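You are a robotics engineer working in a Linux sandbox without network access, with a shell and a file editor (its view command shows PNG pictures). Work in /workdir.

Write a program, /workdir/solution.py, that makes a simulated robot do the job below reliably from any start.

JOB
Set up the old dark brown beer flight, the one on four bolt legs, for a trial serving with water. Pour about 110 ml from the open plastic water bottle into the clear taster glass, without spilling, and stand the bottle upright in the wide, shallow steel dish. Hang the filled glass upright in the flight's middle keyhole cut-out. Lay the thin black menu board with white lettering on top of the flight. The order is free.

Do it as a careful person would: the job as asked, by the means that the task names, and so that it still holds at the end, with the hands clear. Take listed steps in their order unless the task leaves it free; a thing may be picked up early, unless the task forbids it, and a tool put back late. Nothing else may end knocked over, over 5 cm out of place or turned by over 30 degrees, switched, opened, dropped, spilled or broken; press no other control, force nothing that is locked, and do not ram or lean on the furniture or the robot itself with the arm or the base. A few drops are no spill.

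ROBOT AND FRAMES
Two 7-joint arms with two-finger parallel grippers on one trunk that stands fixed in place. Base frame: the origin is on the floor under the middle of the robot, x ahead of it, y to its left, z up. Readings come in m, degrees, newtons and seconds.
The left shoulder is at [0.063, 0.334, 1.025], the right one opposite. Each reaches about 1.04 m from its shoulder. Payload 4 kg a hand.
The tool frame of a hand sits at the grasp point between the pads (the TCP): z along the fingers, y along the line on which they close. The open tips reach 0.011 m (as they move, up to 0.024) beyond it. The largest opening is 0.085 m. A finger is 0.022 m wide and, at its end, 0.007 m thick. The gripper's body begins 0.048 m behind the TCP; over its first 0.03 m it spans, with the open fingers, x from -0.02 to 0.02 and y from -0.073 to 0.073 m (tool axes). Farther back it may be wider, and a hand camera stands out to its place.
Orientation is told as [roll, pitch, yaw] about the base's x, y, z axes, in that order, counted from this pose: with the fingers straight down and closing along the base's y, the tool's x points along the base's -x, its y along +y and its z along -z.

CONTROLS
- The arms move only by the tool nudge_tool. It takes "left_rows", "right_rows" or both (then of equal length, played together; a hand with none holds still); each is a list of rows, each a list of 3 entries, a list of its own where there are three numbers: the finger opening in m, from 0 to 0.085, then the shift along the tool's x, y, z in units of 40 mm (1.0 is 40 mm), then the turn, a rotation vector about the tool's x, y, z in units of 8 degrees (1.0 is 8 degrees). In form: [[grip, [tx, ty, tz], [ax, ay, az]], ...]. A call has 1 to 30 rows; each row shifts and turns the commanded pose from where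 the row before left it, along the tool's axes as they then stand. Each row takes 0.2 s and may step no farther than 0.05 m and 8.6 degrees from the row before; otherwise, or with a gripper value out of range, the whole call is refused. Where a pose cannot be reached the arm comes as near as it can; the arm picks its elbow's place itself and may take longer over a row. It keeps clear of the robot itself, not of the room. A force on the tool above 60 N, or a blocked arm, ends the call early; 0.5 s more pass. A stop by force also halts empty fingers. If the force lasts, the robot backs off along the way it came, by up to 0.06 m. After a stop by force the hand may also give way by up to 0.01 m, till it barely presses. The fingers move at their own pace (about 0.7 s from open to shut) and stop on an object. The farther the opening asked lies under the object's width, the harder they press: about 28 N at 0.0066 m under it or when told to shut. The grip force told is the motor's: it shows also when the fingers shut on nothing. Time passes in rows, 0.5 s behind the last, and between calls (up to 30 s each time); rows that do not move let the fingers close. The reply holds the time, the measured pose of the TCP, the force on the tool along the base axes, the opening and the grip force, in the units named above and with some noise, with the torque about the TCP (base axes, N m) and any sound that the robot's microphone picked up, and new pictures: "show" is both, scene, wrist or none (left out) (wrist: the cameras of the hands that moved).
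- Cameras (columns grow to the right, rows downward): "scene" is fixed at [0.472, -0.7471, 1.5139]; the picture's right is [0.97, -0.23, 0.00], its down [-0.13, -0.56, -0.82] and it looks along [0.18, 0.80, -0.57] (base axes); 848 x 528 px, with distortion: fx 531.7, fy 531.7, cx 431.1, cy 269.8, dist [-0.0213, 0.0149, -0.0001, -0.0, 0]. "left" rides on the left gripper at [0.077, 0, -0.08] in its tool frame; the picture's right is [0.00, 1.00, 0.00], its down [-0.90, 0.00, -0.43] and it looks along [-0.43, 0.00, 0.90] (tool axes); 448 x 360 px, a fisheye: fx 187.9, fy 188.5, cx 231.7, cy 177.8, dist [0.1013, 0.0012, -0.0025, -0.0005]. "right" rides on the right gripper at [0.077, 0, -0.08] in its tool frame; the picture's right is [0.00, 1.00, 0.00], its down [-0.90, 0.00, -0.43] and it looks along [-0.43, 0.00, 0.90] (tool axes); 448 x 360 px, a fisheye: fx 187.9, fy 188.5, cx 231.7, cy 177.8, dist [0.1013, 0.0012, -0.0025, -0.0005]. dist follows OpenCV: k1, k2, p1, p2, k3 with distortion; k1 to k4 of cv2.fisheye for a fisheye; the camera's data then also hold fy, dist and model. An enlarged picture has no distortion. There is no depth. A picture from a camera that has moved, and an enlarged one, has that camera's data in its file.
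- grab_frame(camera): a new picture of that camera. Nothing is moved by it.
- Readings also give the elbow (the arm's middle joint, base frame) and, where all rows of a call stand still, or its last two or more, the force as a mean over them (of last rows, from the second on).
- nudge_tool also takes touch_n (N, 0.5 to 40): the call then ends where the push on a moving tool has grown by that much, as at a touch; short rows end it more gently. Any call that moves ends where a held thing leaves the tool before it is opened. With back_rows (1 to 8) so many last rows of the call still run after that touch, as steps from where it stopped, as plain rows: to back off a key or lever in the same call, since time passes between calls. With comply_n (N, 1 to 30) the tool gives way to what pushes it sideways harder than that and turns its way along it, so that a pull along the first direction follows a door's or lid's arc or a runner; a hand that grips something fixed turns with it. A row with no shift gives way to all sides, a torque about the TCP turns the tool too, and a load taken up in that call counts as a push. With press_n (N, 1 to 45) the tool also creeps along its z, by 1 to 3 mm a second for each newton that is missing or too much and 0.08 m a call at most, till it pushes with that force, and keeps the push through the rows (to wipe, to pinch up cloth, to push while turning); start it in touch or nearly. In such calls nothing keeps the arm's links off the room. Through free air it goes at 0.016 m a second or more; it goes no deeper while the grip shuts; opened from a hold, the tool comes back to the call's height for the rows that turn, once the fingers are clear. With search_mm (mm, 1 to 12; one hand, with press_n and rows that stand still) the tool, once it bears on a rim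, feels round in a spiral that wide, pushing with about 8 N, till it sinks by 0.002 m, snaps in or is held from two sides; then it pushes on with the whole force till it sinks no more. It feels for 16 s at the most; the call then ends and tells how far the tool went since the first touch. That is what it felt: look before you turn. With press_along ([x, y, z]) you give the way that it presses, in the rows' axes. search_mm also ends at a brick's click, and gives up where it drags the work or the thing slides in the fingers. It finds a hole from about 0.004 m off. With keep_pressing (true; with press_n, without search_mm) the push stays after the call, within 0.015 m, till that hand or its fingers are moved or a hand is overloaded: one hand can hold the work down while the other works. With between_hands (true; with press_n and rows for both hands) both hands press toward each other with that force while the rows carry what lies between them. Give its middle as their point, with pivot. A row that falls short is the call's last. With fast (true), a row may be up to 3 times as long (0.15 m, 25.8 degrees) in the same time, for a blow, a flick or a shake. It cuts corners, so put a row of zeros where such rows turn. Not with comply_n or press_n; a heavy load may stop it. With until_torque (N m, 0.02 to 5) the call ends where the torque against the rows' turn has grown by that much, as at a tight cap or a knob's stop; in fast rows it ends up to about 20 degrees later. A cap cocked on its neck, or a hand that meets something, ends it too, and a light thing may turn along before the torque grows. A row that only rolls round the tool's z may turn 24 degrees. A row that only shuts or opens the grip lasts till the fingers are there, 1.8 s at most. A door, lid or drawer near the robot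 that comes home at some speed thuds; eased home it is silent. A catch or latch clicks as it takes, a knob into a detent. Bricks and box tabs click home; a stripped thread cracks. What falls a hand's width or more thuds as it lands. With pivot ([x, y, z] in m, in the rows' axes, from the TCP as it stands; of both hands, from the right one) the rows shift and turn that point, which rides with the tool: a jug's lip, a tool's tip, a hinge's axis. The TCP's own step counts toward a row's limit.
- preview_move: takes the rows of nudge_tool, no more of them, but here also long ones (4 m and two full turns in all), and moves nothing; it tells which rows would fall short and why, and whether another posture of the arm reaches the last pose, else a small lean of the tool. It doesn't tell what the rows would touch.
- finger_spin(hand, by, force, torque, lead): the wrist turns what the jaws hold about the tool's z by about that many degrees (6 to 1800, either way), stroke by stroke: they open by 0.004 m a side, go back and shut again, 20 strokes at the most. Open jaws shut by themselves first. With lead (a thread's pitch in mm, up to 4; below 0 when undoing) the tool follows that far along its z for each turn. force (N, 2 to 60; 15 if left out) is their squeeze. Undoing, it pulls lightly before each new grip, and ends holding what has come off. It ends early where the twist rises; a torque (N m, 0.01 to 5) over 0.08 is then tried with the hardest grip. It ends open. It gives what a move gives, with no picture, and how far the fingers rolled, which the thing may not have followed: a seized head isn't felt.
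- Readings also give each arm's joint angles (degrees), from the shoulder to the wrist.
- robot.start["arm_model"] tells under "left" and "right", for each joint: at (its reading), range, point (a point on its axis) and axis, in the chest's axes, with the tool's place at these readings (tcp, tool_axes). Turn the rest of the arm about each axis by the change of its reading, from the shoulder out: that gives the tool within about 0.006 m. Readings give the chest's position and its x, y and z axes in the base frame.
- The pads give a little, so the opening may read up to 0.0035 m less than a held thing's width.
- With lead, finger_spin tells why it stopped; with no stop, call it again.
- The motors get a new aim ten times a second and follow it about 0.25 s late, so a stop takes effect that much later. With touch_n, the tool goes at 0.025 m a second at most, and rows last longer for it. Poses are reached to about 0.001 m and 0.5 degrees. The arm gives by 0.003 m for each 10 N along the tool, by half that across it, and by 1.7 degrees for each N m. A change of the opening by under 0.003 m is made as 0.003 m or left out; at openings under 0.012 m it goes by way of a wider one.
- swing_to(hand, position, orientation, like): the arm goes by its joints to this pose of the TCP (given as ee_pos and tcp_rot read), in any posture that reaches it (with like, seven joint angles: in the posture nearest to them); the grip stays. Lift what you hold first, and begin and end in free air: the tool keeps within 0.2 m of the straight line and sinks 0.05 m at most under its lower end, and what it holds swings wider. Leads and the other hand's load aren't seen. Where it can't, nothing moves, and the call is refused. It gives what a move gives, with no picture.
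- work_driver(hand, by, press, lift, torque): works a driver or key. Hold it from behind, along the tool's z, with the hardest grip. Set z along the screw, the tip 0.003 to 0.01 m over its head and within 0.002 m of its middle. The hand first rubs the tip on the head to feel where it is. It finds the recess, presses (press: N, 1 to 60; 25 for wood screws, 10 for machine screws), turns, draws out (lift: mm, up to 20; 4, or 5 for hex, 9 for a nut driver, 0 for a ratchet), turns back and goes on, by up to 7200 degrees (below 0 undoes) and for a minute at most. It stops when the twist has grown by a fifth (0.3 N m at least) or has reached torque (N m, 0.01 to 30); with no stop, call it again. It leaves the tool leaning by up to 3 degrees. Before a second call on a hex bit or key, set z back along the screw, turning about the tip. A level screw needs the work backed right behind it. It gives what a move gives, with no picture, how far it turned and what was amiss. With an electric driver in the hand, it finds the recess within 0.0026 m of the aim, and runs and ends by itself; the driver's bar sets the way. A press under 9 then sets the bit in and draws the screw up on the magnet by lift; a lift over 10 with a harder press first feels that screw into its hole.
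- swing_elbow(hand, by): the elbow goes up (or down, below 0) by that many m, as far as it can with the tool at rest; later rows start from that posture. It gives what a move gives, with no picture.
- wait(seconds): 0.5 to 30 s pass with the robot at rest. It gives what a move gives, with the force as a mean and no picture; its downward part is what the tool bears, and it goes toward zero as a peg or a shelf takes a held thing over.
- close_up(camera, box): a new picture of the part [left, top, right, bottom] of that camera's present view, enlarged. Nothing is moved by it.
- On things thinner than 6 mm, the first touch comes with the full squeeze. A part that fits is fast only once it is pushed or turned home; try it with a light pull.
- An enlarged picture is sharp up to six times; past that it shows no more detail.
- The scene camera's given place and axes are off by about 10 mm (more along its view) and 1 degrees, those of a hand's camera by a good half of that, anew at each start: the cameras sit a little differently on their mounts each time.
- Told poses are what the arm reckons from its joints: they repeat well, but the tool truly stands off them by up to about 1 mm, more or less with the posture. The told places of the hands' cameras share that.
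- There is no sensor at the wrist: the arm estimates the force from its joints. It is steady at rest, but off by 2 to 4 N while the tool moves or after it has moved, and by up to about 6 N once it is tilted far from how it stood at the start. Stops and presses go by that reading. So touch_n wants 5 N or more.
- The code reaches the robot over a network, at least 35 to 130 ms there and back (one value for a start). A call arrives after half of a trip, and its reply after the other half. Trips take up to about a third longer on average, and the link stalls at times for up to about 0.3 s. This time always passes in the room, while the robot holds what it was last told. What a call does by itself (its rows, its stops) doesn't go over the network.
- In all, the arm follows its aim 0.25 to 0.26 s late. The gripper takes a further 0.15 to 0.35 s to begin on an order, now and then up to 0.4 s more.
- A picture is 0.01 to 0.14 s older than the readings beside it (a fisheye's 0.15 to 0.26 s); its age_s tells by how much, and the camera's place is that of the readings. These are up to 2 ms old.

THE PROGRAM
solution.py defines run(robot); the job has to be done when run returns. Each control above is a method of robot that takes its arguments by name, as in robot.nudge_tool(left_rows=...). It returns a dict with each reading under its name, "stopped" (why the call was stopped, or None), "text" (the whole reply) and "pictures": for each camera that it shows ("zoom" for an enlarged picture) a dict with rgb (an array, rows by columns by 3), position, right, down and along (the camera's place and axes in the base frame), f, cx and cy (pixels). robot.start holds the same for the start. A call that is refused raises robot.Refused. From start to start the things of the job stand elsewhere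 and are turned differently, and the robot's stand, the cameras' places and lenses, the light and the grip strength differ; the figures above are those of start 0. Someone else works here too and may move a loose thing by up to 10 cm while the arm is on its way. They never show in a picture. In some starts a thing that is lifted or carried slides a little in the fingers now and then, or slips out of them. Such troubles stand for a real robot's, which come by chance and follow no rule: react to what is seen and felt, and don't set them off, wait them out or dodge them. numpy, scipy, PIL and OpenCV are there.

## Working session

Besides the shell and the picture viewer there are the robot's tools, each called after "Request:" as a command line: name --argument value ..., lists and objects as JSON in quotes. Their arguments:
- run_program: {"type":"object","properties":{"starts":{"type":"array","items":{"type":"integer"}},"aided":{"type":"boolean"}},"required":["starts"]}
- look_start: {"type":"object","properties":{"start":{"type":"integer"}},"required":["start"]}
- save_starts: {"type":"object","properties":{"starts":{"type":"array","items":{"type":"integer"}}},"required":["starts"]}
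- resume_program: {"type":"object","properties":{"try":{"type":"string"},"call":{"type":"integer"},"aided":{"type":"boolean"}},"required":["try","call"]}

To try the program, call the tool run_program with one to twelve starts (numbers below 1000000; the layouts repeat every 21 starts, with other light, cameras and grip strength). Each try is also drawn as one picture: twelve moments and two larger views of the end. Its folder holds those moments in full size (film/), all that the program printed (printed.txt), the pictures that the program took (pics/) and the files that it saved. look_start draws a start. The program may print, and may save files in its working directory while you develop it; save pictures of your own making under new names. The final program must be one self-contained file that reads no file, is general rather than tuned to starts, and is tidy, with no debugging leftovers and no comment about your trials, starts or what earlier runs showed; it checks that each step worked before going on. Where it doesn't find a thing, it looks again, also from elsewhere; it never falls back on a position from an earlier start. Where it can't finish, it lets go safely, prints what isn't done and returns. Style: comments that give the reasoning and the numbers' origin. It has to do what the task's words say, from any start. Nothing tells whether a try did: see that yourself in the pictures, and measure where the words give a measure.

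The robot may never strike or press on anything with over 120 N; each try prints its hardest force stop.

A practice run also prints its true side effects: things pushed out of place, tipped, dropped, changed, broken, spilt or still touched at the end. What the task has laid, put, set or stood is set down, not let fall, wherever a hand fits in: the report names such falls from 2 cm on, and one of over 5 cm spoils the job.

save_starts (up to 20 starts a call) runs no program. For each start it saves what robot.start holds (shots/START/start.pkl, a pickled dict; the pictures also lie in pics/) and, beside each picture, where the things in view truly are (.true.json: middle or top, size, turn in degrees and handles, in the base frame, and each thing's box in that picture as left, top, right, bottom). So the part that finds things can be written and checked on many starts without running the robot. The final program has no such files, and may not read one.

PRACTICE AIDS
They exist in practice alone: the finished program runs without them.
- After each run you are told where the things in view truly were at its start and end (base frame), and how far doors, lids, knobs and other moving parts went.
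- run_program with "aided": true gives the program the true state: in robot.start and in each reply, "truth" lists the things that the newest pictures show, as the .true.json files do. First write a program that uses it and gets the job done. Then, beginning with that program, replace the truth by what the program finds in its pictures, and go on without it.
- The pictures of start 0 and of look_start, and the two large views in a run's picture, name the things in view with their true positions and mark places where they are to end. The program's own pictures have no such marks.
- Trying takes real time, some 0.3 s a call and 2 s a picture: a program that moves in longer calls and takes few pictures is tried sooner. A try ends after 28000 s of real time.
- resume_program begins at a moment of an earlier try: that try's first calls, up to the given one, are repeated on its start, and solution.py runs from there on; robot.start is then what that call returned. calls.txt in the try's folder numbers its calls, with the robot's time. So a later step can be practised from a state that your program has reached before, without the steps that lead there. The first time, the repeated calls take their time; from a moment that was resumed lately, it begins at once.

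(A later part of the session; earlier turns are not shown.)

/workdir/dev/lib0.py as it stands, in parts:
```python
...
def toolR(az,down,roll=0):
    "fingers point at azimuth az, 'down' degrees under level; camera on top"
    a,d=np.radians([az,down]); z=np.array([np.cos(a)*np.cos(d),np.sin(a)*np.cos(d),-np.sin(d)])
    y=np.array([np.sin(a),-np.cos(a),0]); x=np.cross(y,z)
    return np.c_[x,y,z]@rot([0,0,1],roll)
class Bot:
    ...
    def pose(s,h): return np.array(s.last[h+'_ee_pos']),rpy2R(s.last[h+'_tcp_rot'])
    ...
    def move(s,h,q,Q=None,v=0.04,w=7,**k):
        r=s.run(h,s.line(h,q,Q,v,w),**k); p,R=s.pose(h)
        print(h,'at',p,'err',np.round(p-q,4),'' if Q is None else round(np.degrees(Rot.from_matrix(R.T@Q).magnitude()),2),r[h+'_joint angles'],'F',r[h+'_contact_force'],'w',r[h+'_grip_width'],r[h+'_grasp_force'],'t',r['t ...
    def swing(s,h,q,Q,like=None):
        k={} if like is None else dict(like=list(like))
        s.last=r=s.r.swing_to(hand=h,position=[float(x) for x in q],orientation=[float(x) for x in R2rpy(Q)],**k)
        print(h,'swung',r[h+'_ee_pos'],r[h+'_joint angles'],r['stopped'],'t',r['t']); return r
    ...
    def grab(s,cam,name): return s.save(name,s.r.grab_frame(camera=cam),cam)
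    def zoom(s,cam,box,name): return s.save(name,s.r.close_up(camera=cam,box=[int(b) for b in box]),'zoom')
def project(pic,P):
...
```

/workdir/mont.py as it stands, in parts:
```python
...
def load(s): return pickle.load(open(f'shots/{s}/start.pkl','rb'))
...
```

Request:
run_program --starts '[0]' --aided true

```text
start 0: the program ran to its end; ended at 37 s after 18 calls; force stops 0; side effects: none; picture: runs/003_start0/film.png
truly, at the start (base frame, m): water bottle middle [0.812, -0.17, 0.966], turned -21.0 degrees; taster glass middle [0.644, 0.044, 0.913], turned 162.0 degrees; steel parts dish middle [0.53, -0.278, 0.881], turned -9.0 degrees; old beer flight second keyhole top [0.752, 0.1, 0.906], turned -90.0 degrees; menu board middle [0.55, 0.18, 0.881], turned -90.0 degrees; old beer flight middle [0.783, 0.1, 0.959], turned -90.0 degrees; cherry offcut middle [0.55, 0.18, 0.87], turned -90.0 degrees; work light button middle [0.66, 0.418, 1.153], slid to -0.0 (shut 0.0, open 0.002)
truly, at the end (base frame, m): water bottle middle [0.812, -0.17, 0.966], turned -21.0 degrees; taster glass middle [0.644, 0.044, 0.913], turned 162.0 degrees; steel parts dish middle [0.53, -0.278, 0.881], turned -9.0 degrees; old beer flight second keyhole top [0.752, 0.1, 0.906], turned -90.0 degrees; menu board middle [0.55, 0.18, 0.881], turned -90.0 degrees; old beer flight middle [0.783, 0.1, 0.959], turned -90.0 degrees; cherry offcut middle [0.55, 0.18, 0.87], turned -90.0 degrees; small-headed carriage bolt middle [0.725, -0.033, 0.917], turned -90.0 degrees; grimy carriage bolt middle [0.727, 0.235, 0.917], turned -90.0 degrees; lid middle [0.5, -0.43, 0.866], turned -90.0 degrees; grimy carriage bolt middle [0.841, -0.025, 0.917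], turned -90.0 degrees; grimy carriage bolt middle [0.843, 0.233, 0.917], turned -90.0 degrees; oak flight board middle [0.78, -0.4, 0.975], turned -90.0 degrees; top tool drawer middle [0.602, 0.069, 0.713], slid to 0.0 (shut 0.0, open 0.36); assembly cradle middle [0.78, -0.4, 0.912], turned -90.0 degrees; first toolbox latch middle [0.956, 0.162, 0.958], turned to -0.0 degrees (shut 0.0, open 80.0)
truly, parts that move: work light button slides from 0 (shut) to 2 (open) mm: -0 at the start, -0 to -0 on the way, -0 at the end; top tool drawer slides from 0 (shut) to 360 (open) mm: 0 at the start, 0 to 0 on the way, 0 at the end; first toolbox latch turns from 0 (shut) to 80 (open) degrees: -0 at the start, -0 to -0 on the way, -0 at the end
e: 0.1
right_joint angles: [32.9, 7.3, -2.8, 74.7, 0.3, 97.9, 144.4]
right_elbow: [0.108, -0.305, 1.442]
chest position: [0.0, -0.0, 1.0248]
chest axes: [[1.0, 0.0, 0.0], [0.0, 1.0, 0.0], [0.0, 0.0, 1.0]]
6.20 times; it has an f, cx and cy of its own
{'position': array([ 0.472 , -0.7471,  1.5139]), 'right': array([ 0.9742, -0.2256,  0.    ]), 'down': array([-0.1295, -0.5591, -0.8189]), 'along': array([ 0.1848,  0.7978, -0.5739]), 'f': 3294.8, 'cx': 399.5, 'cy': 215.5, 'age_s': 0.052, 'rgb': (527, 848, 3)}
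left swung [0.4998, 0.1504, 1.1498] [-85.5, -29.2, -77.6, 90.2, -32.1, 65.9, 7.1] None t 12.7
right swung [0.5001, -0.1697, 1.1197] [-60.5, -33.0, -66.4, 125.2, -63.0, 14.7, 34.9] None t 18.9
1.57 times; it has an f, cx and cy of its own
{'position': array([0.5266, 0.1497, 1.2574]), 'right': array([-0.0011, -1.    , -0.0022]), 'down': array([-0.9968,  0.0013, -0.0793]), 'along': array([ 0.0793,  0.0021, -0.9968]), 'f': 295.1, 'cx': 242.7, 'cy': 326.2, 'age_s': 0.223, 'rgb': (448, 448, 3)}
0.56 times; it has an f, cx and cy of its own
{'position': array([0.5266, 0.1497, 1.2574]), 'right': array([-0.0011, -1.    , -0.0022]), 'down': array([-0.9968,  0.0013, -0.0793]), 'along': array([ 0.0793,  0.0021, -0.9968]), 'f': 104.4, 'cx': 223.8, 'cy': 223.8, 'age_s': 0.224, 'rgb': (448, 448, 3)}
left at [0.5499 0.0991 1.119 ] err [-0.0001 -0.0009 -0.001 ] 0.51 [-98.3, -35.5, -90.3, 83.4, -38.0, 65.8, 4.7] F [-1.1, -2.9, -0.1] w 0.0851 0.0 t 20.4
t: 20.4
left_ee_pos: [0.5499, 0.0991, 1.119]
left_tcp_rot: [0.0, 29.5, 179.9]
left_contact_force: [-1.1, -2.9, -0.1]
left_moment: [0.5, -0.01, 0.25]
left_grip_width: 0.0851
left_grasp_force: 0.0
left_joint angles: [-98.3, -35.5, -90.3, 83.4, -38.0, 65.8, 4.7]
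left_elbow: [0.0849, 0.081, 1.3639]
right_ee_pos: [0.5001, -0.1703, 1.12]
right_tcp_rot: [-0.1, 59.8, -179.9]
right_contact_force: [1.6, -2.0, 1.4]
right_moment: [0.14, 0.33, 0.16]
right_grip_width: 0.0851
right_grasp_force: 0.1
right_joint angles: [-60.4, -32.9, -66.3, 125.3, -62.9, 14.6, 35.0]
right_elbow: [-0.0631, -0.1321, 1.3751]
left joints allow a turn about the tool's z of: [200.0, -200.0]
chest position: [0.0, -0.0, 1.0248]
chest axes: [[1.0, 0.0, 0.0], [0.0, 1.0, 0.0], [0.0, 0.0, 1.0]]
[-1.3, -2.2, -0.6] [1.4, -1.8, 1.7] [0.48, -0.17, 0.29]
[-1.3, -2.1, -0.6] [1.5, -1.9, 1.6] [0.48, -0.19, 0.26]
[-1.4, -2.1, -0.5] [1.4, -1.9, 1.6] [0.48, -0.19, 0.28]
[-1.5, -2.2, -0.5] [1.4, -1.9, 1.8] [0.5, -0.23, 0.31]
[-1.4, -2.2, -0.4] [1.5, -1.7, 1.7] [0.48, -0.18, 0.29]
```

```bash
cd /workdir; ls -R runs/003_start0 | head -70; head -c 2500 runs/003_start0/printed.txt; cat runs/003_start0/calls.txt
```

```text
runs/003_start0:
calls.txt
film
film.png
l1.pkl
l1.png
l1z.pkl
l1z.png
l1z2.pkl
l1z2.png
pics
printed.txt
r1.pkl
r1.png
s1.pkl
s1.png
solution.py
z_bottle.pkl
z_bottle.png
z_glass.pkl
z_glass.png

runs/003_start0/film:
00_0s.png
01_13s.png
02_13s.png
03_19s.png
04_19s.png
05_19s.png
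06_26s.png
07_26s.png
08_31s.png
09_37s.png
10_37s.png
11_37s.png

runs/003_start0/pics:
000_left.json
000_left.png
000_right.json
000_right.png
000_scene.json
000_scene.png
004_zoom.json
004_zoom.png
005_zoom.json
005_zoom.png
010_left.json
010_left.png
011_right.json
011_right.png
012_scene.json
012_scene.png
013_zoom.json
013_zoom.png
014_zoom.json
014_zoom.png
/workdir/runs/003_start0 ['.link', 'solution.py', 'printed.txt', 'pics']
[{'name': 'water bottle', 'centre': [0.812, -0.17, 0.966], 'size': [0.064, 0.064, 0.213], 'yaw': -21.0, 'tilt': 0, 'foot_top_z': [0.86, 1.073]}, {'name': 'taster glass', 'centre': [0.644, 0.044, 0.913], 'size': [0.067, 0.065, 0.105], 'yaw': 162.0, 'tilt': 0, 'foot_top_z': [0.86, 0.965]}, {'name': 'steel parts dish', 'centre': [0.53, -0.278, 0.881], 'size': [0.15, 0.146, 0.042], 'yaw': -9.0, 'tilt': 0, 'foot_top_z': [0.86, 0.902]}, {'name': 'old beer flight second keyhole', 'top': [0.752, 0.1, 0.906], 'size': [0.054, 0.054], 'yaw': -90.0}, {'name': 'menu board', 'centre': [0.55, 0.18, 0.881], 'size': [0.2, 0.05, 0.002], 'yaw': -90.0, 'tilt': 0, 'foot_top_z': [0.88, 0.882]}, {'name': 'old beer flight', 'centre': [0.783, 0.1, 0.959], 'size': [0.302, 0.162, 0.02], 'yaw': -90.0, 'tilt': 0, 'foot_top_z': [0.949, 0.969]}, {'name': 'cherry offcut', 'centre': [0.55, 0.18, 0.87], 'size': [0.2, 0.04, 0.02], 'yaw': -90.0, 'tilt': 0, 'foot_top_z': [0.86, 0.88]}, {'name': 'work light button', 'centre': [0.66, 0.418, 1.153], 'handles': [[0.658, 0.418, 1.153]], 'moves': 'slides', 'axis': [1.0, 0.08, 0.0], 'now': -0.0, 'shut_open': [0.0, 0.002]}]
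['Refused', 'start']
[-0.1, -0.1, 0.2] [0.0, 0.1, 0.1]
[-0.1, -0.1, 0.2] [0.0, 0.1, 0.1]
[0.0, 0.0, 0.1] [0.1, 0.0, 0.1]
t: 4.7
left_ee_pos: [0.3544, 0.1274, 1.1763]
left_tcp_rot: [0.1, 0.0, 0.1]
left_contact_force: [0.0, 0.0, 0.1]
left_mean force: [-0.05, 0.0, 0.11]
left_moment: [0.02, 0.02, 0.01]
left_grip_width: 0.0851
left_grasp_force: 0.1
left_joint angles: [33.5, 6.3, -1.1, 75.8, 0.2, 97.9, 145.4]
left_elbow: [0.1019, 0.3089, 1.4432]
right_ee_pos: [0.3573, -0.1183, 1.1763]
right_tcp_rot: [0.1, -0.1, 0.1]
right_contact_force: [0.1, 0.0, 0.1]
right_mean force: [0.02, 0.07, 0.06]
right_moment: [0.0, 0.02, -0.02]
right_grip_width: 0.0851
right_grasp_force: 0.1
right_joint angles: [32.9, 7.3, -2.8, 74.7, 0.3, 97.9, 144.4]
right_elbow: [0.108, -0.305, 1.442]
chest position: [0.0, -0.0, 1.0248]
chest axes: [[1.0, 0.0, 0.0], [0.0, 1.0, 0.0], [0.0, 0.0, 1.0]]
6.20 times; it has an f, cx and cy of its own
{'position': array([ 0.472 , -0.7471,  1.5139]), 'right': array([ 0.9742, -0.2256,  0.    ]), 'down': array([-0.1295, -0.5591, -0.8189]), 'along': array([ 0.1848,  0.7978, -0.5739]), 'f': 3294.8, 'cx': 399.5, 'cy': 215.5, 'age_s': 0.052, 'rgb': (527, 848, 3)}
left swung [0.4998, 0.1504, 1.1498] [-85.5, -29.2, -77.6, 90.2, -32.1, 65.9, 7.1] None t 12.7
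right swun1 1.6 s wait
2 3.2 s wait
3 4.7 s wait
4 4.8 s close_up
5 4.9 s close_up
6 12.7 s swing_to
7 18.9 s swing_to
8 19.0 s grab_frame
9 19.1 s grab_frame
10 19.2 s grab_frame
11 19.3 s close_up
12 19.4 s close_up
13 20.4 s nudge_tool
14 21.5 s wait
15 23.1 s wait
16 25.6 s wait
17 31.3 s wait
18 36.9 s wait
```

```bash
cd /workdir; cat > dev/m.py <<'E'
import sys,cv2,numpy as np
# usage: m.py out cols height files...
out,cols,H=sys.argv[1],int(sys.argv[2]),int(sys.argv[3])
ims=[]
for f in sys.argv[4:]:
    im=cv2.imread(f)
    if im is None: print('missing',f); continue
    s=H/im.shape[0]; im=cv2.resize(im,(int(round(im.shape[1]*s)),H),interpolation=cv2.INTER_CUBIC if s>1 else cv2.INTER_AREA)
    cv2.putText(im,'/'.join(f.split('/')[-2:])[:-4][-28:],(4,14),0,0.45,(0,0,255),1); ims.append(im)
rows=[np.hstack(ims[i:i+cols]) for i in range(0,len(ims),cols)]
W=max(r.shape[1] for r in rows)
cv2.imwrite(out,np.vstack([np.pad(r,((0,0),(0,W-r.shape[1]),(0,0))) for r in rows]))
E
R=runs/003_start0; python3 dev/m.py pics/a.png 2 527 $R/z_bottle.png $R/z_glass.png;  python3 dev/m.py pics/b.png 2 448 $R/l1.png $R/r1.png $R/l1z.png $R/l1z2.png
```

```text
(no output)
```

View /workdir/pics/a.png

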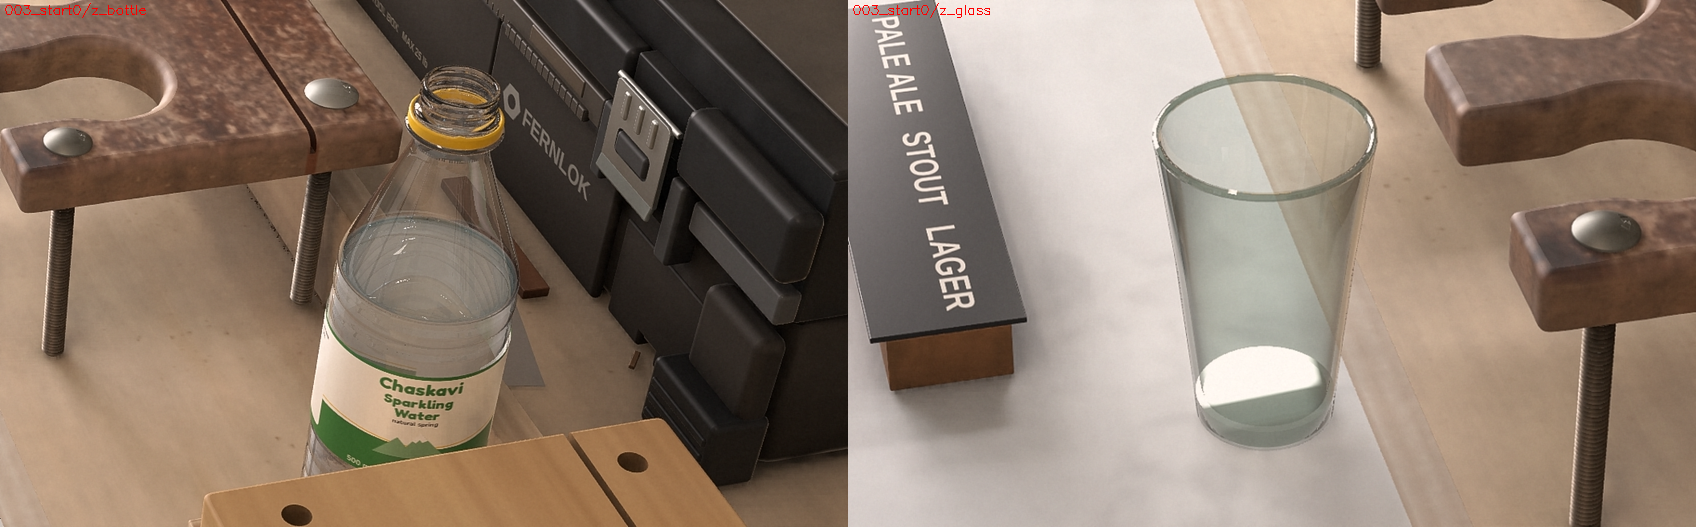

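View /workdir/pics/b.png

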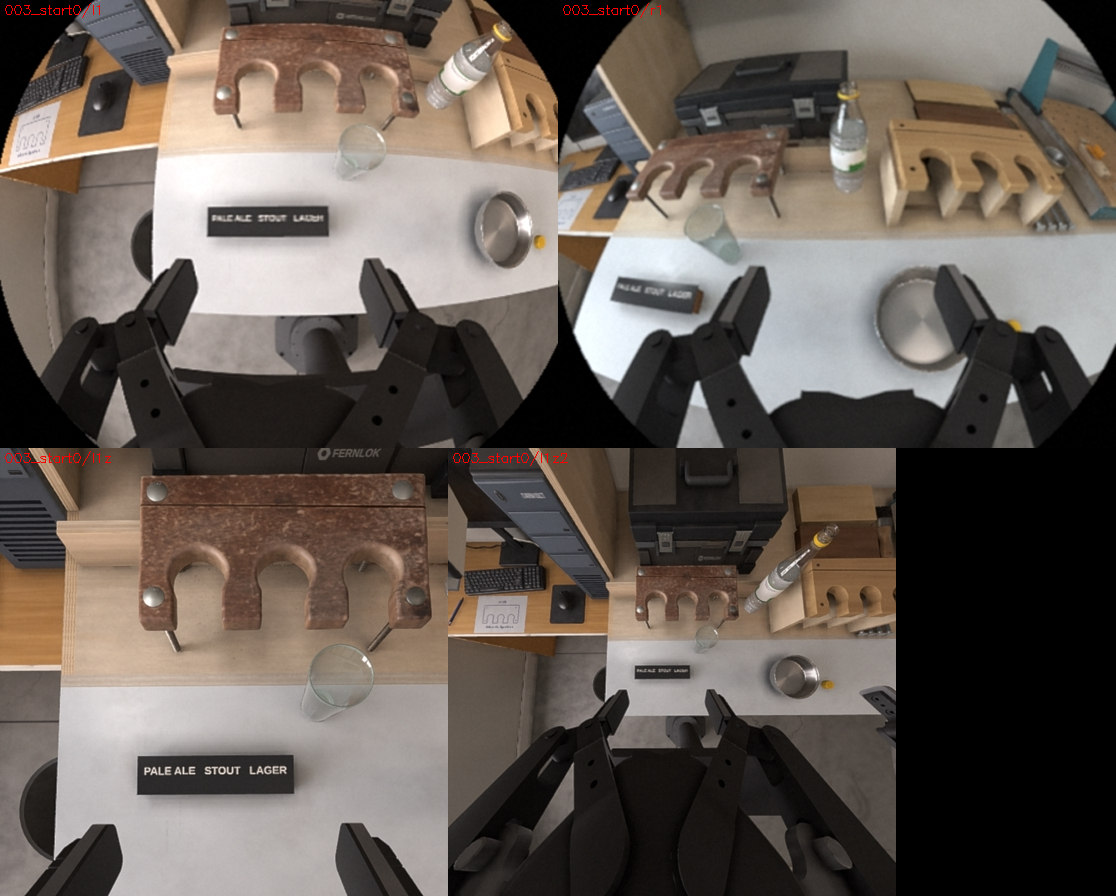

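```bash
cd /workdir; cat > dev/kin.py <<'E'
import numpy as np,pickle
from lib0 import *
class Arm:
    def __init__(s,st,h):
        m=st['arm_model'][h]; s.at=np.array(m['at']); s.rng=np.array(m['range']); c=np.array(st['chest position'])
        s.pt=np.array(m['point'])+c; s.ax=np.array(m['axis']); s.ax/=np.linalg.norm(s.ax,axis=1)[:,None]; s.tcp=np.array(m['tcp'])+c; s.R=np.array(m['tool_axes']).T
    def fk(s,q):
        R=np.eye(3);t=np.zeros(3);P=[];A=[]
        Ms=Rot.from_rotvec(s.ax*np.radians(q-s.at)[:,None]).as_matrix()
        for i in range(7):
            P.append(R@s.pt[i]+t);A.append(R@s.ax[i]); M=Ms[i]; t=t+R@(s.pt[i]-M@s.pt[i]); R=R@M
        return R@s.tcp+t,R@s.R,np.array(P),np.array(A)
    def ik(s,p,Q,q,it=60,pref=None):
        q=np.array(q,float)
        for _ in range(it):
            t,R,P,A=s.fk(q); e=np.r_[p-t,0.3*Rot.from_matrix(Q@R.T).as_rotvec()]
            J=np.r_[np.cross(A,t-P).T,0.3*A.T]; Ji=J.T@np.linalg.inv(J@J.T+1e-4*np.eye(6))
            d=np.degrees(Ji@e)
            if pref is not None and _<it-10: d+=(np.eye(7)-Ji@J)@(0.1*(pref-q))
            d*=min(1,15/max(1e-9,np.abs(d).max())); q=np.clip(q+d,s.rng[:,0]+2,s.rng[:,1]-2)
        return q,np.linalg.norm(e),P[3]
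if __name__=='__main__':
    st=pickle.load(open('../shots/0/start.pkl','rb')); np.set_printoptions(precision=3,suppress=True)
    L,Rr=Arm(st,'left'),Arm(st,'right')
    print(L.fk(np.zeros(7))[:3]); print(Rr.fk(np.zeros(7))[:2])
    nl=np.array([0,10,0,90,0,50,0.])
    def t(a,p,R,name):
        q,e,el=a.ik(np.array(p),R,nl,pref=nl); print(name,p,np.round(q),round(e,4),el)
    for a,y in((L,.2),(Rr,-.2)):
        t(a,[.45,y,1.2],toolR(0,70),'look')
    for p in([.68,-.07,.99],[.87,-.14,.99],[.76,-.02,.99]):
        for az in (0,15): t(Rr,p,toolR(az,25),f'bottle{az}')
    for p in([.45,-.28,.99],[.45,-.03,.99],[.62,-.29,.99],[.53,-.19,.99]):
        for az in (0,30,60): t(Rr,p,toolR(az,25),f'dish{az}')
    for p in([.42,-.11,.94],[.43,.14,.94],[.457,.17,.94],[.65,-.12,.94],[.63,.115,.94]):
        for az in (0,-30,-60): t(L,p,toolR(az,25),f'glass{az}')
    for p in([.7,.1,.99],[.8,.1,.99],[.75,.2,.99]):
        for az in (0,-20): t(L,p,toolR(az,25),f'key{az}')
E
cd dev; python3 kin.py
```

```text
(array([0.06 , 0.329, 2.069]), array([[-1., -0.,  0.],
       [ 0., -1.,  0.],
       [ 0.,  0.,  1.]]), array([[0.06 , 0.33 , 0.896],
       [0.06 , 0.335, 1.025],
       [0.06 , 0.342, 1.235],
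       [0.06 , 0.335, 1.446],
       [0.06 , 0.329, 1.654],
       [0.06 , 0.329, 1.76 ],
       [0.06 , 0.329, 1.927]]))
(array([ 0.06 , -0.329,  2.069]), array([[-1.,  0.,  0.],
       [-0., -1.,  0.],
       [ 0.,  0.,  1.]]))
look [0.45, 0.2, 1.2] [ 13.   1. -12.  81.   8.  80. -25.] 0.0 [0.064 0.335 1.446]
look [0.45, -0.2, 1.2] [ 13.   1. -12.  81.   8.  80. -25.] 0.0 [ 0.064 -0.335  1.446]
bottle0 [0.68, -0.07, 0.99] [ 67.  41.  45. 110. -40. -18.   0.] 0.0 [ 0.174 -0.076  1.34 ]
bottle15 [0.68, -0.07, 0.99] [ 33.  32.   7. 115. -18. -32.   7.] 0.0 [ 0.249 -0.214  1.382]
bottle0 [0.87, -0.14, 0.99] [ 37.  50.  32.  80. -20.  -7.  -8.] 0.0 [ 0.325 -0.141  1.291]
bottle15 [0.87, -0.14, 0.99] [  9.  47.  -5.  82.   3. -13.   2.] 0.0 [ 0.362 -0.285  1.314]
bottle0 [0.76, -0.02, 0.99] [ 67.  54.  55.  90. -27.  -3. -21.] 0.0 [ 0.203 -0.019  1.27 ]
bottle15 [0.76, -0.02, 0.99] [ 38.  41.  15.  96. -19. -20.   4.] 0.0 [ 0.279 -0.164  1.344]
dish0 [0.45, -0.28, 0.99] [  8.   3. -16. 143. -29. -52.   9.] 0.2151 [ 0.078 -0.333  1.445]
dish30 [0.45, -0.28, 0.99] [ -12.   13.   23.  143. -109.   65.  164.] 0.107 [ 0.157 -0.357  1.433]
dish60 [0.45, -0.28, 0.99] [-43.  26.  -7. 129. -71.  68. 152.] 0.0 [ 0.189 -0.459  1.404]
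dish0 [0.45, -0.03, 0.99] [  50.   29.  -26.  128.   98.   71. -150.] 0.0 [ 0.192 -0.181  1.396]
dish30 [0.45, -0.03, 0.99] [ 39.  19.  -9. 143. -23. -51.  10.] 0.0313 [ 0.168 -0.249  1.423]
dish60 [0.45, -0.03, 0.99] [  31.   22.   23.  140. -120.   61.  157.] 0.0 [ 0.199 -0.254  1.415]
dish0 [0.62, -0.29, 0.99] [ 10.  23.   3. 135.  -9. -43.   3.] 0.0 [ 0.223 -0.306  1.412]
dish30 [0.62, -0.29, 0.99] [   4.   29.   29.  127. -116.   61.  146.] 0.0 [ 0.263 -0.321  1.393]
dish60 [0.62, -0.29, 0.99] [-62.  59. -67.  99. -22.  33.  98.] 0.0 [ 0.217 -0.651  1.247]
dish0 [0.53, -0.19, 0.99] [  -6.   32.  -57.  142.  126.   73. -146.] 0.0 [ 0.278 -0.361  1.383]
dish30 [0.53, -0.19, 0.99] [  39.   24.   51.  143. -131.   65.  151.] 0.0267 [ 0.204 -0.224  1.406]
dish60 [0.53, -0.19, 0.99] [-20.  28.  -4. 124. -88.  60. 148.] 0.0 [ 0.242 -0.403  1.397]
glass0 [0.42, -0.11, 0.94] [  76.   42.   -5.  106.   86.   67. -145.] 0.0 [0.134 0.057 1.337]
glass-30 [0.42, -0.11, 0.94] [  33.   48.  -52.  129.  130.   80. -142.] 0.0 [0.325 0.17  1.31 ]
glass-60 [0.42, -0.11, 0.94] [ 25.  36. -23. 134.  12. -50.  11.] 0.0 [0.283 0.234 1.369]
glass0 [0.43, 0.14, 0.94] [  36.   38.  -39.  143.  109.   86. -172.] 0.05 [0.268 0.185 1.361]
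glass-30 [0.43, 0.14, 0.94] [  9.  24. -15. 143.   4. -75.   7.] 0.2435 [0.228 0.308 1.41 ]
glass-60 [0.43, 0.14, 0.94] [  -0.   32.   17.  143. -103.   73.  173.] 0.0248 [0.282 0.337 1.382]
glass0 [0.457, 0.17, 0.94] [  22.   39.  -44.  143.  118.   89. -169.] 0.0681 [0.307 0.237 1.353]
glass-30 [0.457, 0.17, 0.94] [  39.   31.   44.  143. -144.   82.  166.] 0.1911 [0.234 0.197 1.384]
glass-60 [0.457, 0.17, 0.94] [-10.  32.  11. 140. -97.  69. 170.] 0.0 [0.28  0.373 1.381]
glass0 [0.65, -0.12, 0.94] [ 89.  69.  70.  86. -16.  12. -54.] 0.0 [ 0.077 -0.064  1.171]
glass-30 [0.65, -0.12, 0.94] [ 45.  43.   5. 103. -17. -31.   7.] 0.0 [0.269 0.131 1.331]
glass-60 [0.65, -0.12, 0.94] [ -2.  56. -45.  95.  34. -14.  13.] 0.0 [0.405 0.348 1.265]
glass0 [0.63, 0.115, 0.94] [ 50.  37.  19. 123. -40. -42.   5.] 0.0 [0.228 0.139 1.36 ]
glass-30 [0.63, 0.115, 0.94] [  1.  36. -15. 127.  15. -46.   5.] 0.0 [0.307 0.33  1.365]
glass-60 [0.63, 0.115, 0.94] [-44.  68. -72. 108.  32.   3.  42.] 0.0 [0.334 0.606 1.185]
key0 [0.7, 0.1, 0.99] [ 56.  38.  35. 110. -39. -23.   6.] 0.0 [0.211 0.118 1.355]
key-20 [0.7, 0.1, 0.99] [ 16.  32.  -4. 114.  -2. -31.   4.] 0.0 [0.277 0.272 1.381]
key0 [0.8, 0.1, 0.99] [ 49.  47.  39.  92. -28. -11.  -5.] 0.0 [0.268 0.1   1.309]
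key-20 [0.8, 0.1, 0.99] [ 11.  41.  -7.  95.   4. -20.   2.] 0.0 [0.331 0.282 1.343]
key0 [0.75, 0.2, 0.99] [ 29.  35.  16. 109. -22. -27.   5.] 0.0 [0.276 0.218 1.368]
key-20 [0.75, 0.2, 0.99] [ -8.  36. -18. 108.  17. -27.  -0.] 0.0 [0.303 0.369 1.366]
```

```bash
cd /workdir; cat >> dev/lib0.py <<'E'
def nominal_cam(p,R):
    a=np.radians(25.5); return dict(position=p+R@[0.077,0,-0.08],right=R@[0,1.,0],down=R@[-np.cos(a),0,-np.sin(a)],along=R@[-np.sin(a),0,np.cos(a)],f=187.9,fy=188.5,cx=231.7,cy=177.8,dist=[0.1013,0.0012,-0.0025,-0.0005],model='fisheye')
def zoom_on(b,cam,P,rad,name):
    pic=nominal_cam(*b.pose(cam)) if cam!='scene' else b.scene
    P=np.asarray(P,float); pts=P+rad*np.r_[np.eye(3),-np.eye(3)]
    uv=project(pic,pts); c=project(pic,P); h=np.abs(uv-c).max()
    return b.zoom(cam,[c[0]-h,c[1]-h,c[0]+h,c[1]+h],name)
def truth(r):
    return {t['name']:np.array(t.get('centre',t.get('top'))) for t in r['truth']}
LIKE=[13,1,-12,81,8,80,-25]
E
cat > solution.py <<'E'
import sys,os,time
sys.path.insert(0,'/workdir/dev')
from lib0 import *
def run(robot):
    b=Bot(robot); b.scene=robot.start['pictures']['scene']; T=truth(robot.start)
    B,G,D,F,M=[T[k] for k in('water bottle','taster glass','steel parts dish','old beer flight','menu board')]
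    box=[100,20,364,240]
    for h,s in(('left',1),('right',-1)):
        b.swing(h,[0.42,0.25*s,1.2],toolR(0,70),LIKE)
    for h,s in(('left',1),('right',-1)):
        for i,(p,R) in enumerate([([0.42,0.2*s,1.2],toolR(30*s,70)),([0.5,0.1*s,1.2],toolR(0,65)),([0.66,0.1*s,1.2],toolR(-10*s,65)),([0.55,0.1*s,1.17],toolR(-60*s,45)),([0.55,0.15*s,1.13],toolR(-15*s,25))]):
            b.move(h,p,R); b.zoom(h,box,f'sv_{h}{i}')
        b.move(h,[0.45,0.25*s,1.2],toolR(0,65))
    # close views
    h='left'
    b.move(h,[F[0]-0.03,F[1],1.13],toolR(-15,55)); zoom_on(b,h,F,0.17,'c_flight'); zoom_on(b,h,F+[-0.02,0,0],0.07,'c_key')
    b.move(h,[G[0]-0.06,G[1]+0.13,1.1],toolR(-60,30))
    b.move(h,[G[0]-0.06,G[1]+0.13,0.97],toolR(-60,25)); zoom_on(b,h,G,0.07,'c_glass'); zoom_on(b,h,G+[0,0,-0.035],0.035,'c_glassb'); zoom_on(b,h,G+[0,0,0.045],0.04,'c_glasst')
    h='right'
    b.move(h,[B[0]-0.17,B[1],1.1],toolR(0,25))
    b.move(h,[B[0]-0.15,B[1],0.995],toolR(0,20)); zoom_on(b,h,B,0.12,'c_bottle'); zoom_on(b,h,B+[0,0,0.065],0.055,'c_bottlet');  zoom_on(b,h,B+[0,0,-0.065],0.055,'c_bottleb')
    p,R=b.pose('right')
    zoom_on(b,'left',p-0.08*R[:,2],0.13,'c_grip'); zoom_on(b,'scene',p-0.08*R[:,2],0.13,'c_grips')
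    b.grab('scene','s1')
    print(robot.preview_move(right_rows=[[0.085,[0,0,3],[0,0,0]],[0.085,[0,0,10],[0,0,0]]]))
E
```

```text
(no output)
```

Request:
run_program --starts '[0]' --aided true

```text
start 0: the program crashed; ended at 56 s after 38 calls; force stops 0; side effects: none; picture: runs/004_start0/film.png
truly, at the start (base frame, m): water bottle middle [0.812, -0.17, 0.966], turned -21.0 degrees; taster glass middle [0.644, 0.044, 0.913], turned 162.0 degrees; steel parts dish middle [0.53, -0.278, 0.881], turned -9.0 degrees; old beer flight second keyhole top [0.752, 0.1, 0.906], turned -90.0 degrees; menu board middle [0.55, 0.18, 0.881], turned -90.0 degrees; old beer flight middle [0.783, 0.1, 0.959], turned -90.0 degrees; cherry offcut middle [0.55, 0.18, 0.87], turned -90.0 degrees; work light button middle [0.66, 0.418, 1.153], slid to -0.0 (shut 0.0, open 0.002)
truly, at the end (base frame, m): water bottle middle [0.812, -0.17, 0.966], turned -21.0 degrees; taster glass middle [0.644, 0.044, 0.913], turned 162.0 degrees; steel parts dish middle [0.53, -0.278, 0.881], turned -9.0 degrees; old beer flight second keyhole top [0.752, 0.1, 0.906], turned -90.0 degrees; menu board middle [0.55, 0.18, 0.881], turned -90.0 degrees; old beer flight middle [0.783, 0.1, 0.959], turned -90.0 degrees; cherry offcut middle [0.55, 0.18, 0.87], turned -90.0 degrees; small-headed carriage bolt middle [0.725, -0.033, 0.917], turned -90.0 degrees; grimy carriage bolt middle [0.727, 0.235, 0.917], turned -90.0 degrees; grimy carriage bolt middle [0.841, -0.025, 0.917], turned -90.0 degrees; oak flight board middle [0.78, -0.4, 0.975], turned -90.0 degrees; assembly cradle middle [0.78, -0.4, 0.912], turned -90.0 degrees; grimy carriage bolt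 middle [0.843, 0.233, 0.917], turned -90.0 degrees; second toolbox latch middle [0.956, -0.072, 0.958], turned to -0.0 degrees (shut 0.0, open 80.0); sandpaper strip middle [0.913, -0.041, 0.86], its own corners [[0.907, 0.019, 0.86], [0.88, -0.092, 0.86], [0.919, -0.102, 0.861], [0.946, 0.01, 0.86]], 100% lying open; top tool drawer middle [0.602, 0.069, 0.713], slid to 0.0 (shut 0.0, open 0.36)
truly, parts that move: work light button slides from 0 (shut) to 2 (open) mm: -0 at the start, -0 to -0 on the way, -0 at the end; first toolbox latch turns from 0 (shut) to 80 (open) degrees: -0 at the start, -0 to -0 on the way, -0 at the end; second toolbox latch turns from 0 (shut) to 80 (open) degrees: -0 at the start, -0 to -0 on the way, -0 at the end; toolbox handle turns from 0 (shut) to 90 (open) degrees: -0 at the start, -0 to -0 on the way, -0 at the end; top tool drawer slides from 0 (shut) to 360 (open) mm: 0 at the start, 0 to 0 on the way, 0 at the end
.2
right at [ 0.6599 -0.0994  1.2001] err [-0.0001  0.0006  0.0001] 0.43 [15.2, 32.7, -21.9, 40.3, 20.4, 85.3, -18.9] F [-0.2, 0.7, 1.1] w 0.0851 0.0 t 35.9
right at [ 0.5499 -0.1005  1.1693] err [-0.0001 -0.0005 -0.0007] 0.47 [-38.7, 18.3, -60.6, 88.5, -18.2, 49.2, 52.5] F [0.8, -0.6, 2.7] w 0.0851 0.0 t 38.3
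right at [ 0.5502 -0.1498  1.1293] err [ 0.0002  0.0002 -0.0007] 0.33 [-58.2, 8.1, -89.2, 125.8, -57.3, -21.4, 55.9] F [1.4, -1.0, 3.2] w 0.0851 0.0 t 40.9
right at [ 0.4497 -0.2498  1.2002] err [-0.0003  0.0002  0.0002] 0.41 [-69.8, 20.0, -114.4, 87.8, -144.8, -81.2, 137.8] F [2.3, 0.0, 0.4] w 0.0851 0.1 t 44.0
left at [0.7519 0.0999 1.1306] err [-0.0011 -0.0001  0.0006] 0.26 [-4.4, 47.2, -68.3, 51.9, -119.1, -71.1, 150.0] F [-0.8, -0.8, -0.5] w 0.0851 0.1 t 47.2
left at [0.5843 0.1731 1.0999] err [ 0.0003 -0.0009 -0.0001] 0.29 [-45.2, 84.2, -127.5, 103.4, -101.2, -64.7, 174.8] F [-0.8, -2.5, 0.4] w 0.0851 0.1 t 50.5
left at [0.5843 0.1745 1.0122] err [0.0003 0.0005 0.0422] 1.84 [-43.7, 102.0, -129.2, 112.0, -88.0, -67.5, 175.4] F [-0.6, -2.4, 1.2] w 0.0851 0.1 t 51.7
right at [ 0.6417 -0.1696  1.0987] err [-0.0003  0.0004 -0.0013] 0.44 [-14.9, 23.3, -56.1, 114.9, -68.5, -46.6, 63.7] F [0.3, -0.7, 2.2] w 0.0851 0.1 t 54.4
right at [ 0.6625 -0.1696  0.9958] err [0.0005 0.0004 0.0008] 0.35 [-6.7, 42.1, -48.7, 122.7, -41.9, -67.8, 42.3] F [2.1, -1.4, 1.8] w 0.0851 0.0 t 55.5
Traceback (most recent call last):
  File "solution.py", line 23, in run
    zoom_on(b,'left',p-0.08*R[:,2],0.13,'c_grip'); zoom_on(b,'scene',p-0.08*R[:,2],0.13,'c_grips')
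    ~~~~~~~^^^^^^^^^^^^^^^^^^^^^^^^^^^^^^^^^^^^^^
  File "/workdir/dev/lib0.py", line 61, in zoom_on
    return b.zoom(cam,[c[0]-h,c[1]-h,c[0]+h,c[1]+h],name)
           ~~~~~~^^^^^^^^^^^^^^^^^^^^^^^^^^^^^^^^^^^^^^^^
  File "/workdir/dev/lib0.py", line 44, in zoom
    def zoom(s,cam,box,name): return s.save(name,s.r.close_up(camera=cam,box=[int(b) for b in box]),'zoom')
                                                 ~~~~~~~~~~~~^^^^^^^^^^^^^^^^^^^^^^^^^^^^^^^^^^^^^^
Refused: -17 is not a number from 0 to 360
```

```bash
cd /workdir; R=runs/004_start0; cut -c1-190 $R/printed.txt | head -12; python3 dev/m.py pics/a.png 4 448 $R/c_*.png;  python3 dev/m.py pics/b.png 5 330 $R/sv*.png
```

```text
left swung [0.4202, 0.2501, 1.1997] [9.9, -5.7, -6.2, 87.0, 4.9, 79.7, -16.1] None t 8.9
right swung [0.4197, -0.2496, 1.1997] [8.6, -6.0, -7.2, 87.3, 4.5, 79.3, -15.9] None t 17.7
left at [0.4201 0.1997 1.2003] err [ 0.0001 -0.0003  0.0003] 0.42 [16.9, 2.4, -18.4, 79.5, 19.1, 89.4, -64.1] F [-2.0, -0.4, -0.2] w 0.0851 0.1 t 19.4
left at [0.4996 0.0998 1.2   ] err [-0.0004 -0.0002  0.    ] 0.22 [19.3, 11.4, -22.4, 71.6, 20.4, 78.9, -41.1] F [-0.1, -0.7, -0.4] w 0.0851 0.2 t 21.2
left at [0.6606 0.1012 1.1995] err [ 0.0006  0.0012 -0.0005] 0.1 [15.3, 32.2, -20.9, 41.3, 19.8, 84.4, -18.9] F [-0.5, -0.5, 1.0] w 0.0851 0.1 t 23.1
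left at [0.5496 0.1    1.1703] err [-0.0004  0.      0.0003] 0.41 [-37.6, 17.5, -58.4, 88.5, -20.1, 49.6, 53.4] F [-0.6, -1.5, 1.4] w 0.0851 0.0 t 25.4
left at [0.5498 0.1503 1.1299] err [-0.0002  0.0003 -0.0001] 0.42 [-60.3, 7.7, -90.5, 125.7, -56.8, -20.2, 55.9] F [1.1, -2.6, -0.5] w 0.0851 0.0 t 27.8
left at [0.4501 0.2492 1.2   ] err [ 0.0001 -0.0008  0.    ] 0.1 [-69.7, 19.3, -113.6, 87.5, -145.5, -81.2, 138.2] F [0.5, -0.3, 0.1] w 0.0851 0.0 t 30.9
right at [ 0.4199 -0.1995  1.2   ] err [-0.0001  0.0005  0.    ] 0.45 [16.2, 2.7, -19.5, 79.1, 19.4, 90.0, -64.2] F [0.2, -0.4, -0.5] w 0.0851 0.1 t 32.5
right at [ 0.5    -0.1     1.2001] err [0.     0.     0.0001] 0.21 [18.6, 11.5, -23.5, 71.5, 20.9, 79.0, -41.6] F [0.1, -1.1, 1.9] w 0.0851 0.1 t 34.2
right at [ 0.6599 -0.0994  1.2001] err [-0.0001  0.0006  0.0001] 0.43 [15.2, 32.7, -21.9, 40.3, 20.4, 85.3, -18.9] F [-0.2, 0.7, 1.1] w 0.0851 0.0 t 35.9
right at [ 0.5499 -0.1005  1.1693] err [-0.0001 -0.0005 -0.0007] 0.47 [-38.7, 18.3, -60.6, 88.5, -18.2, 49.2, 52.5] F [0.8, -0.6, 2.7] w 0.0851 0.0 t 38.3
```

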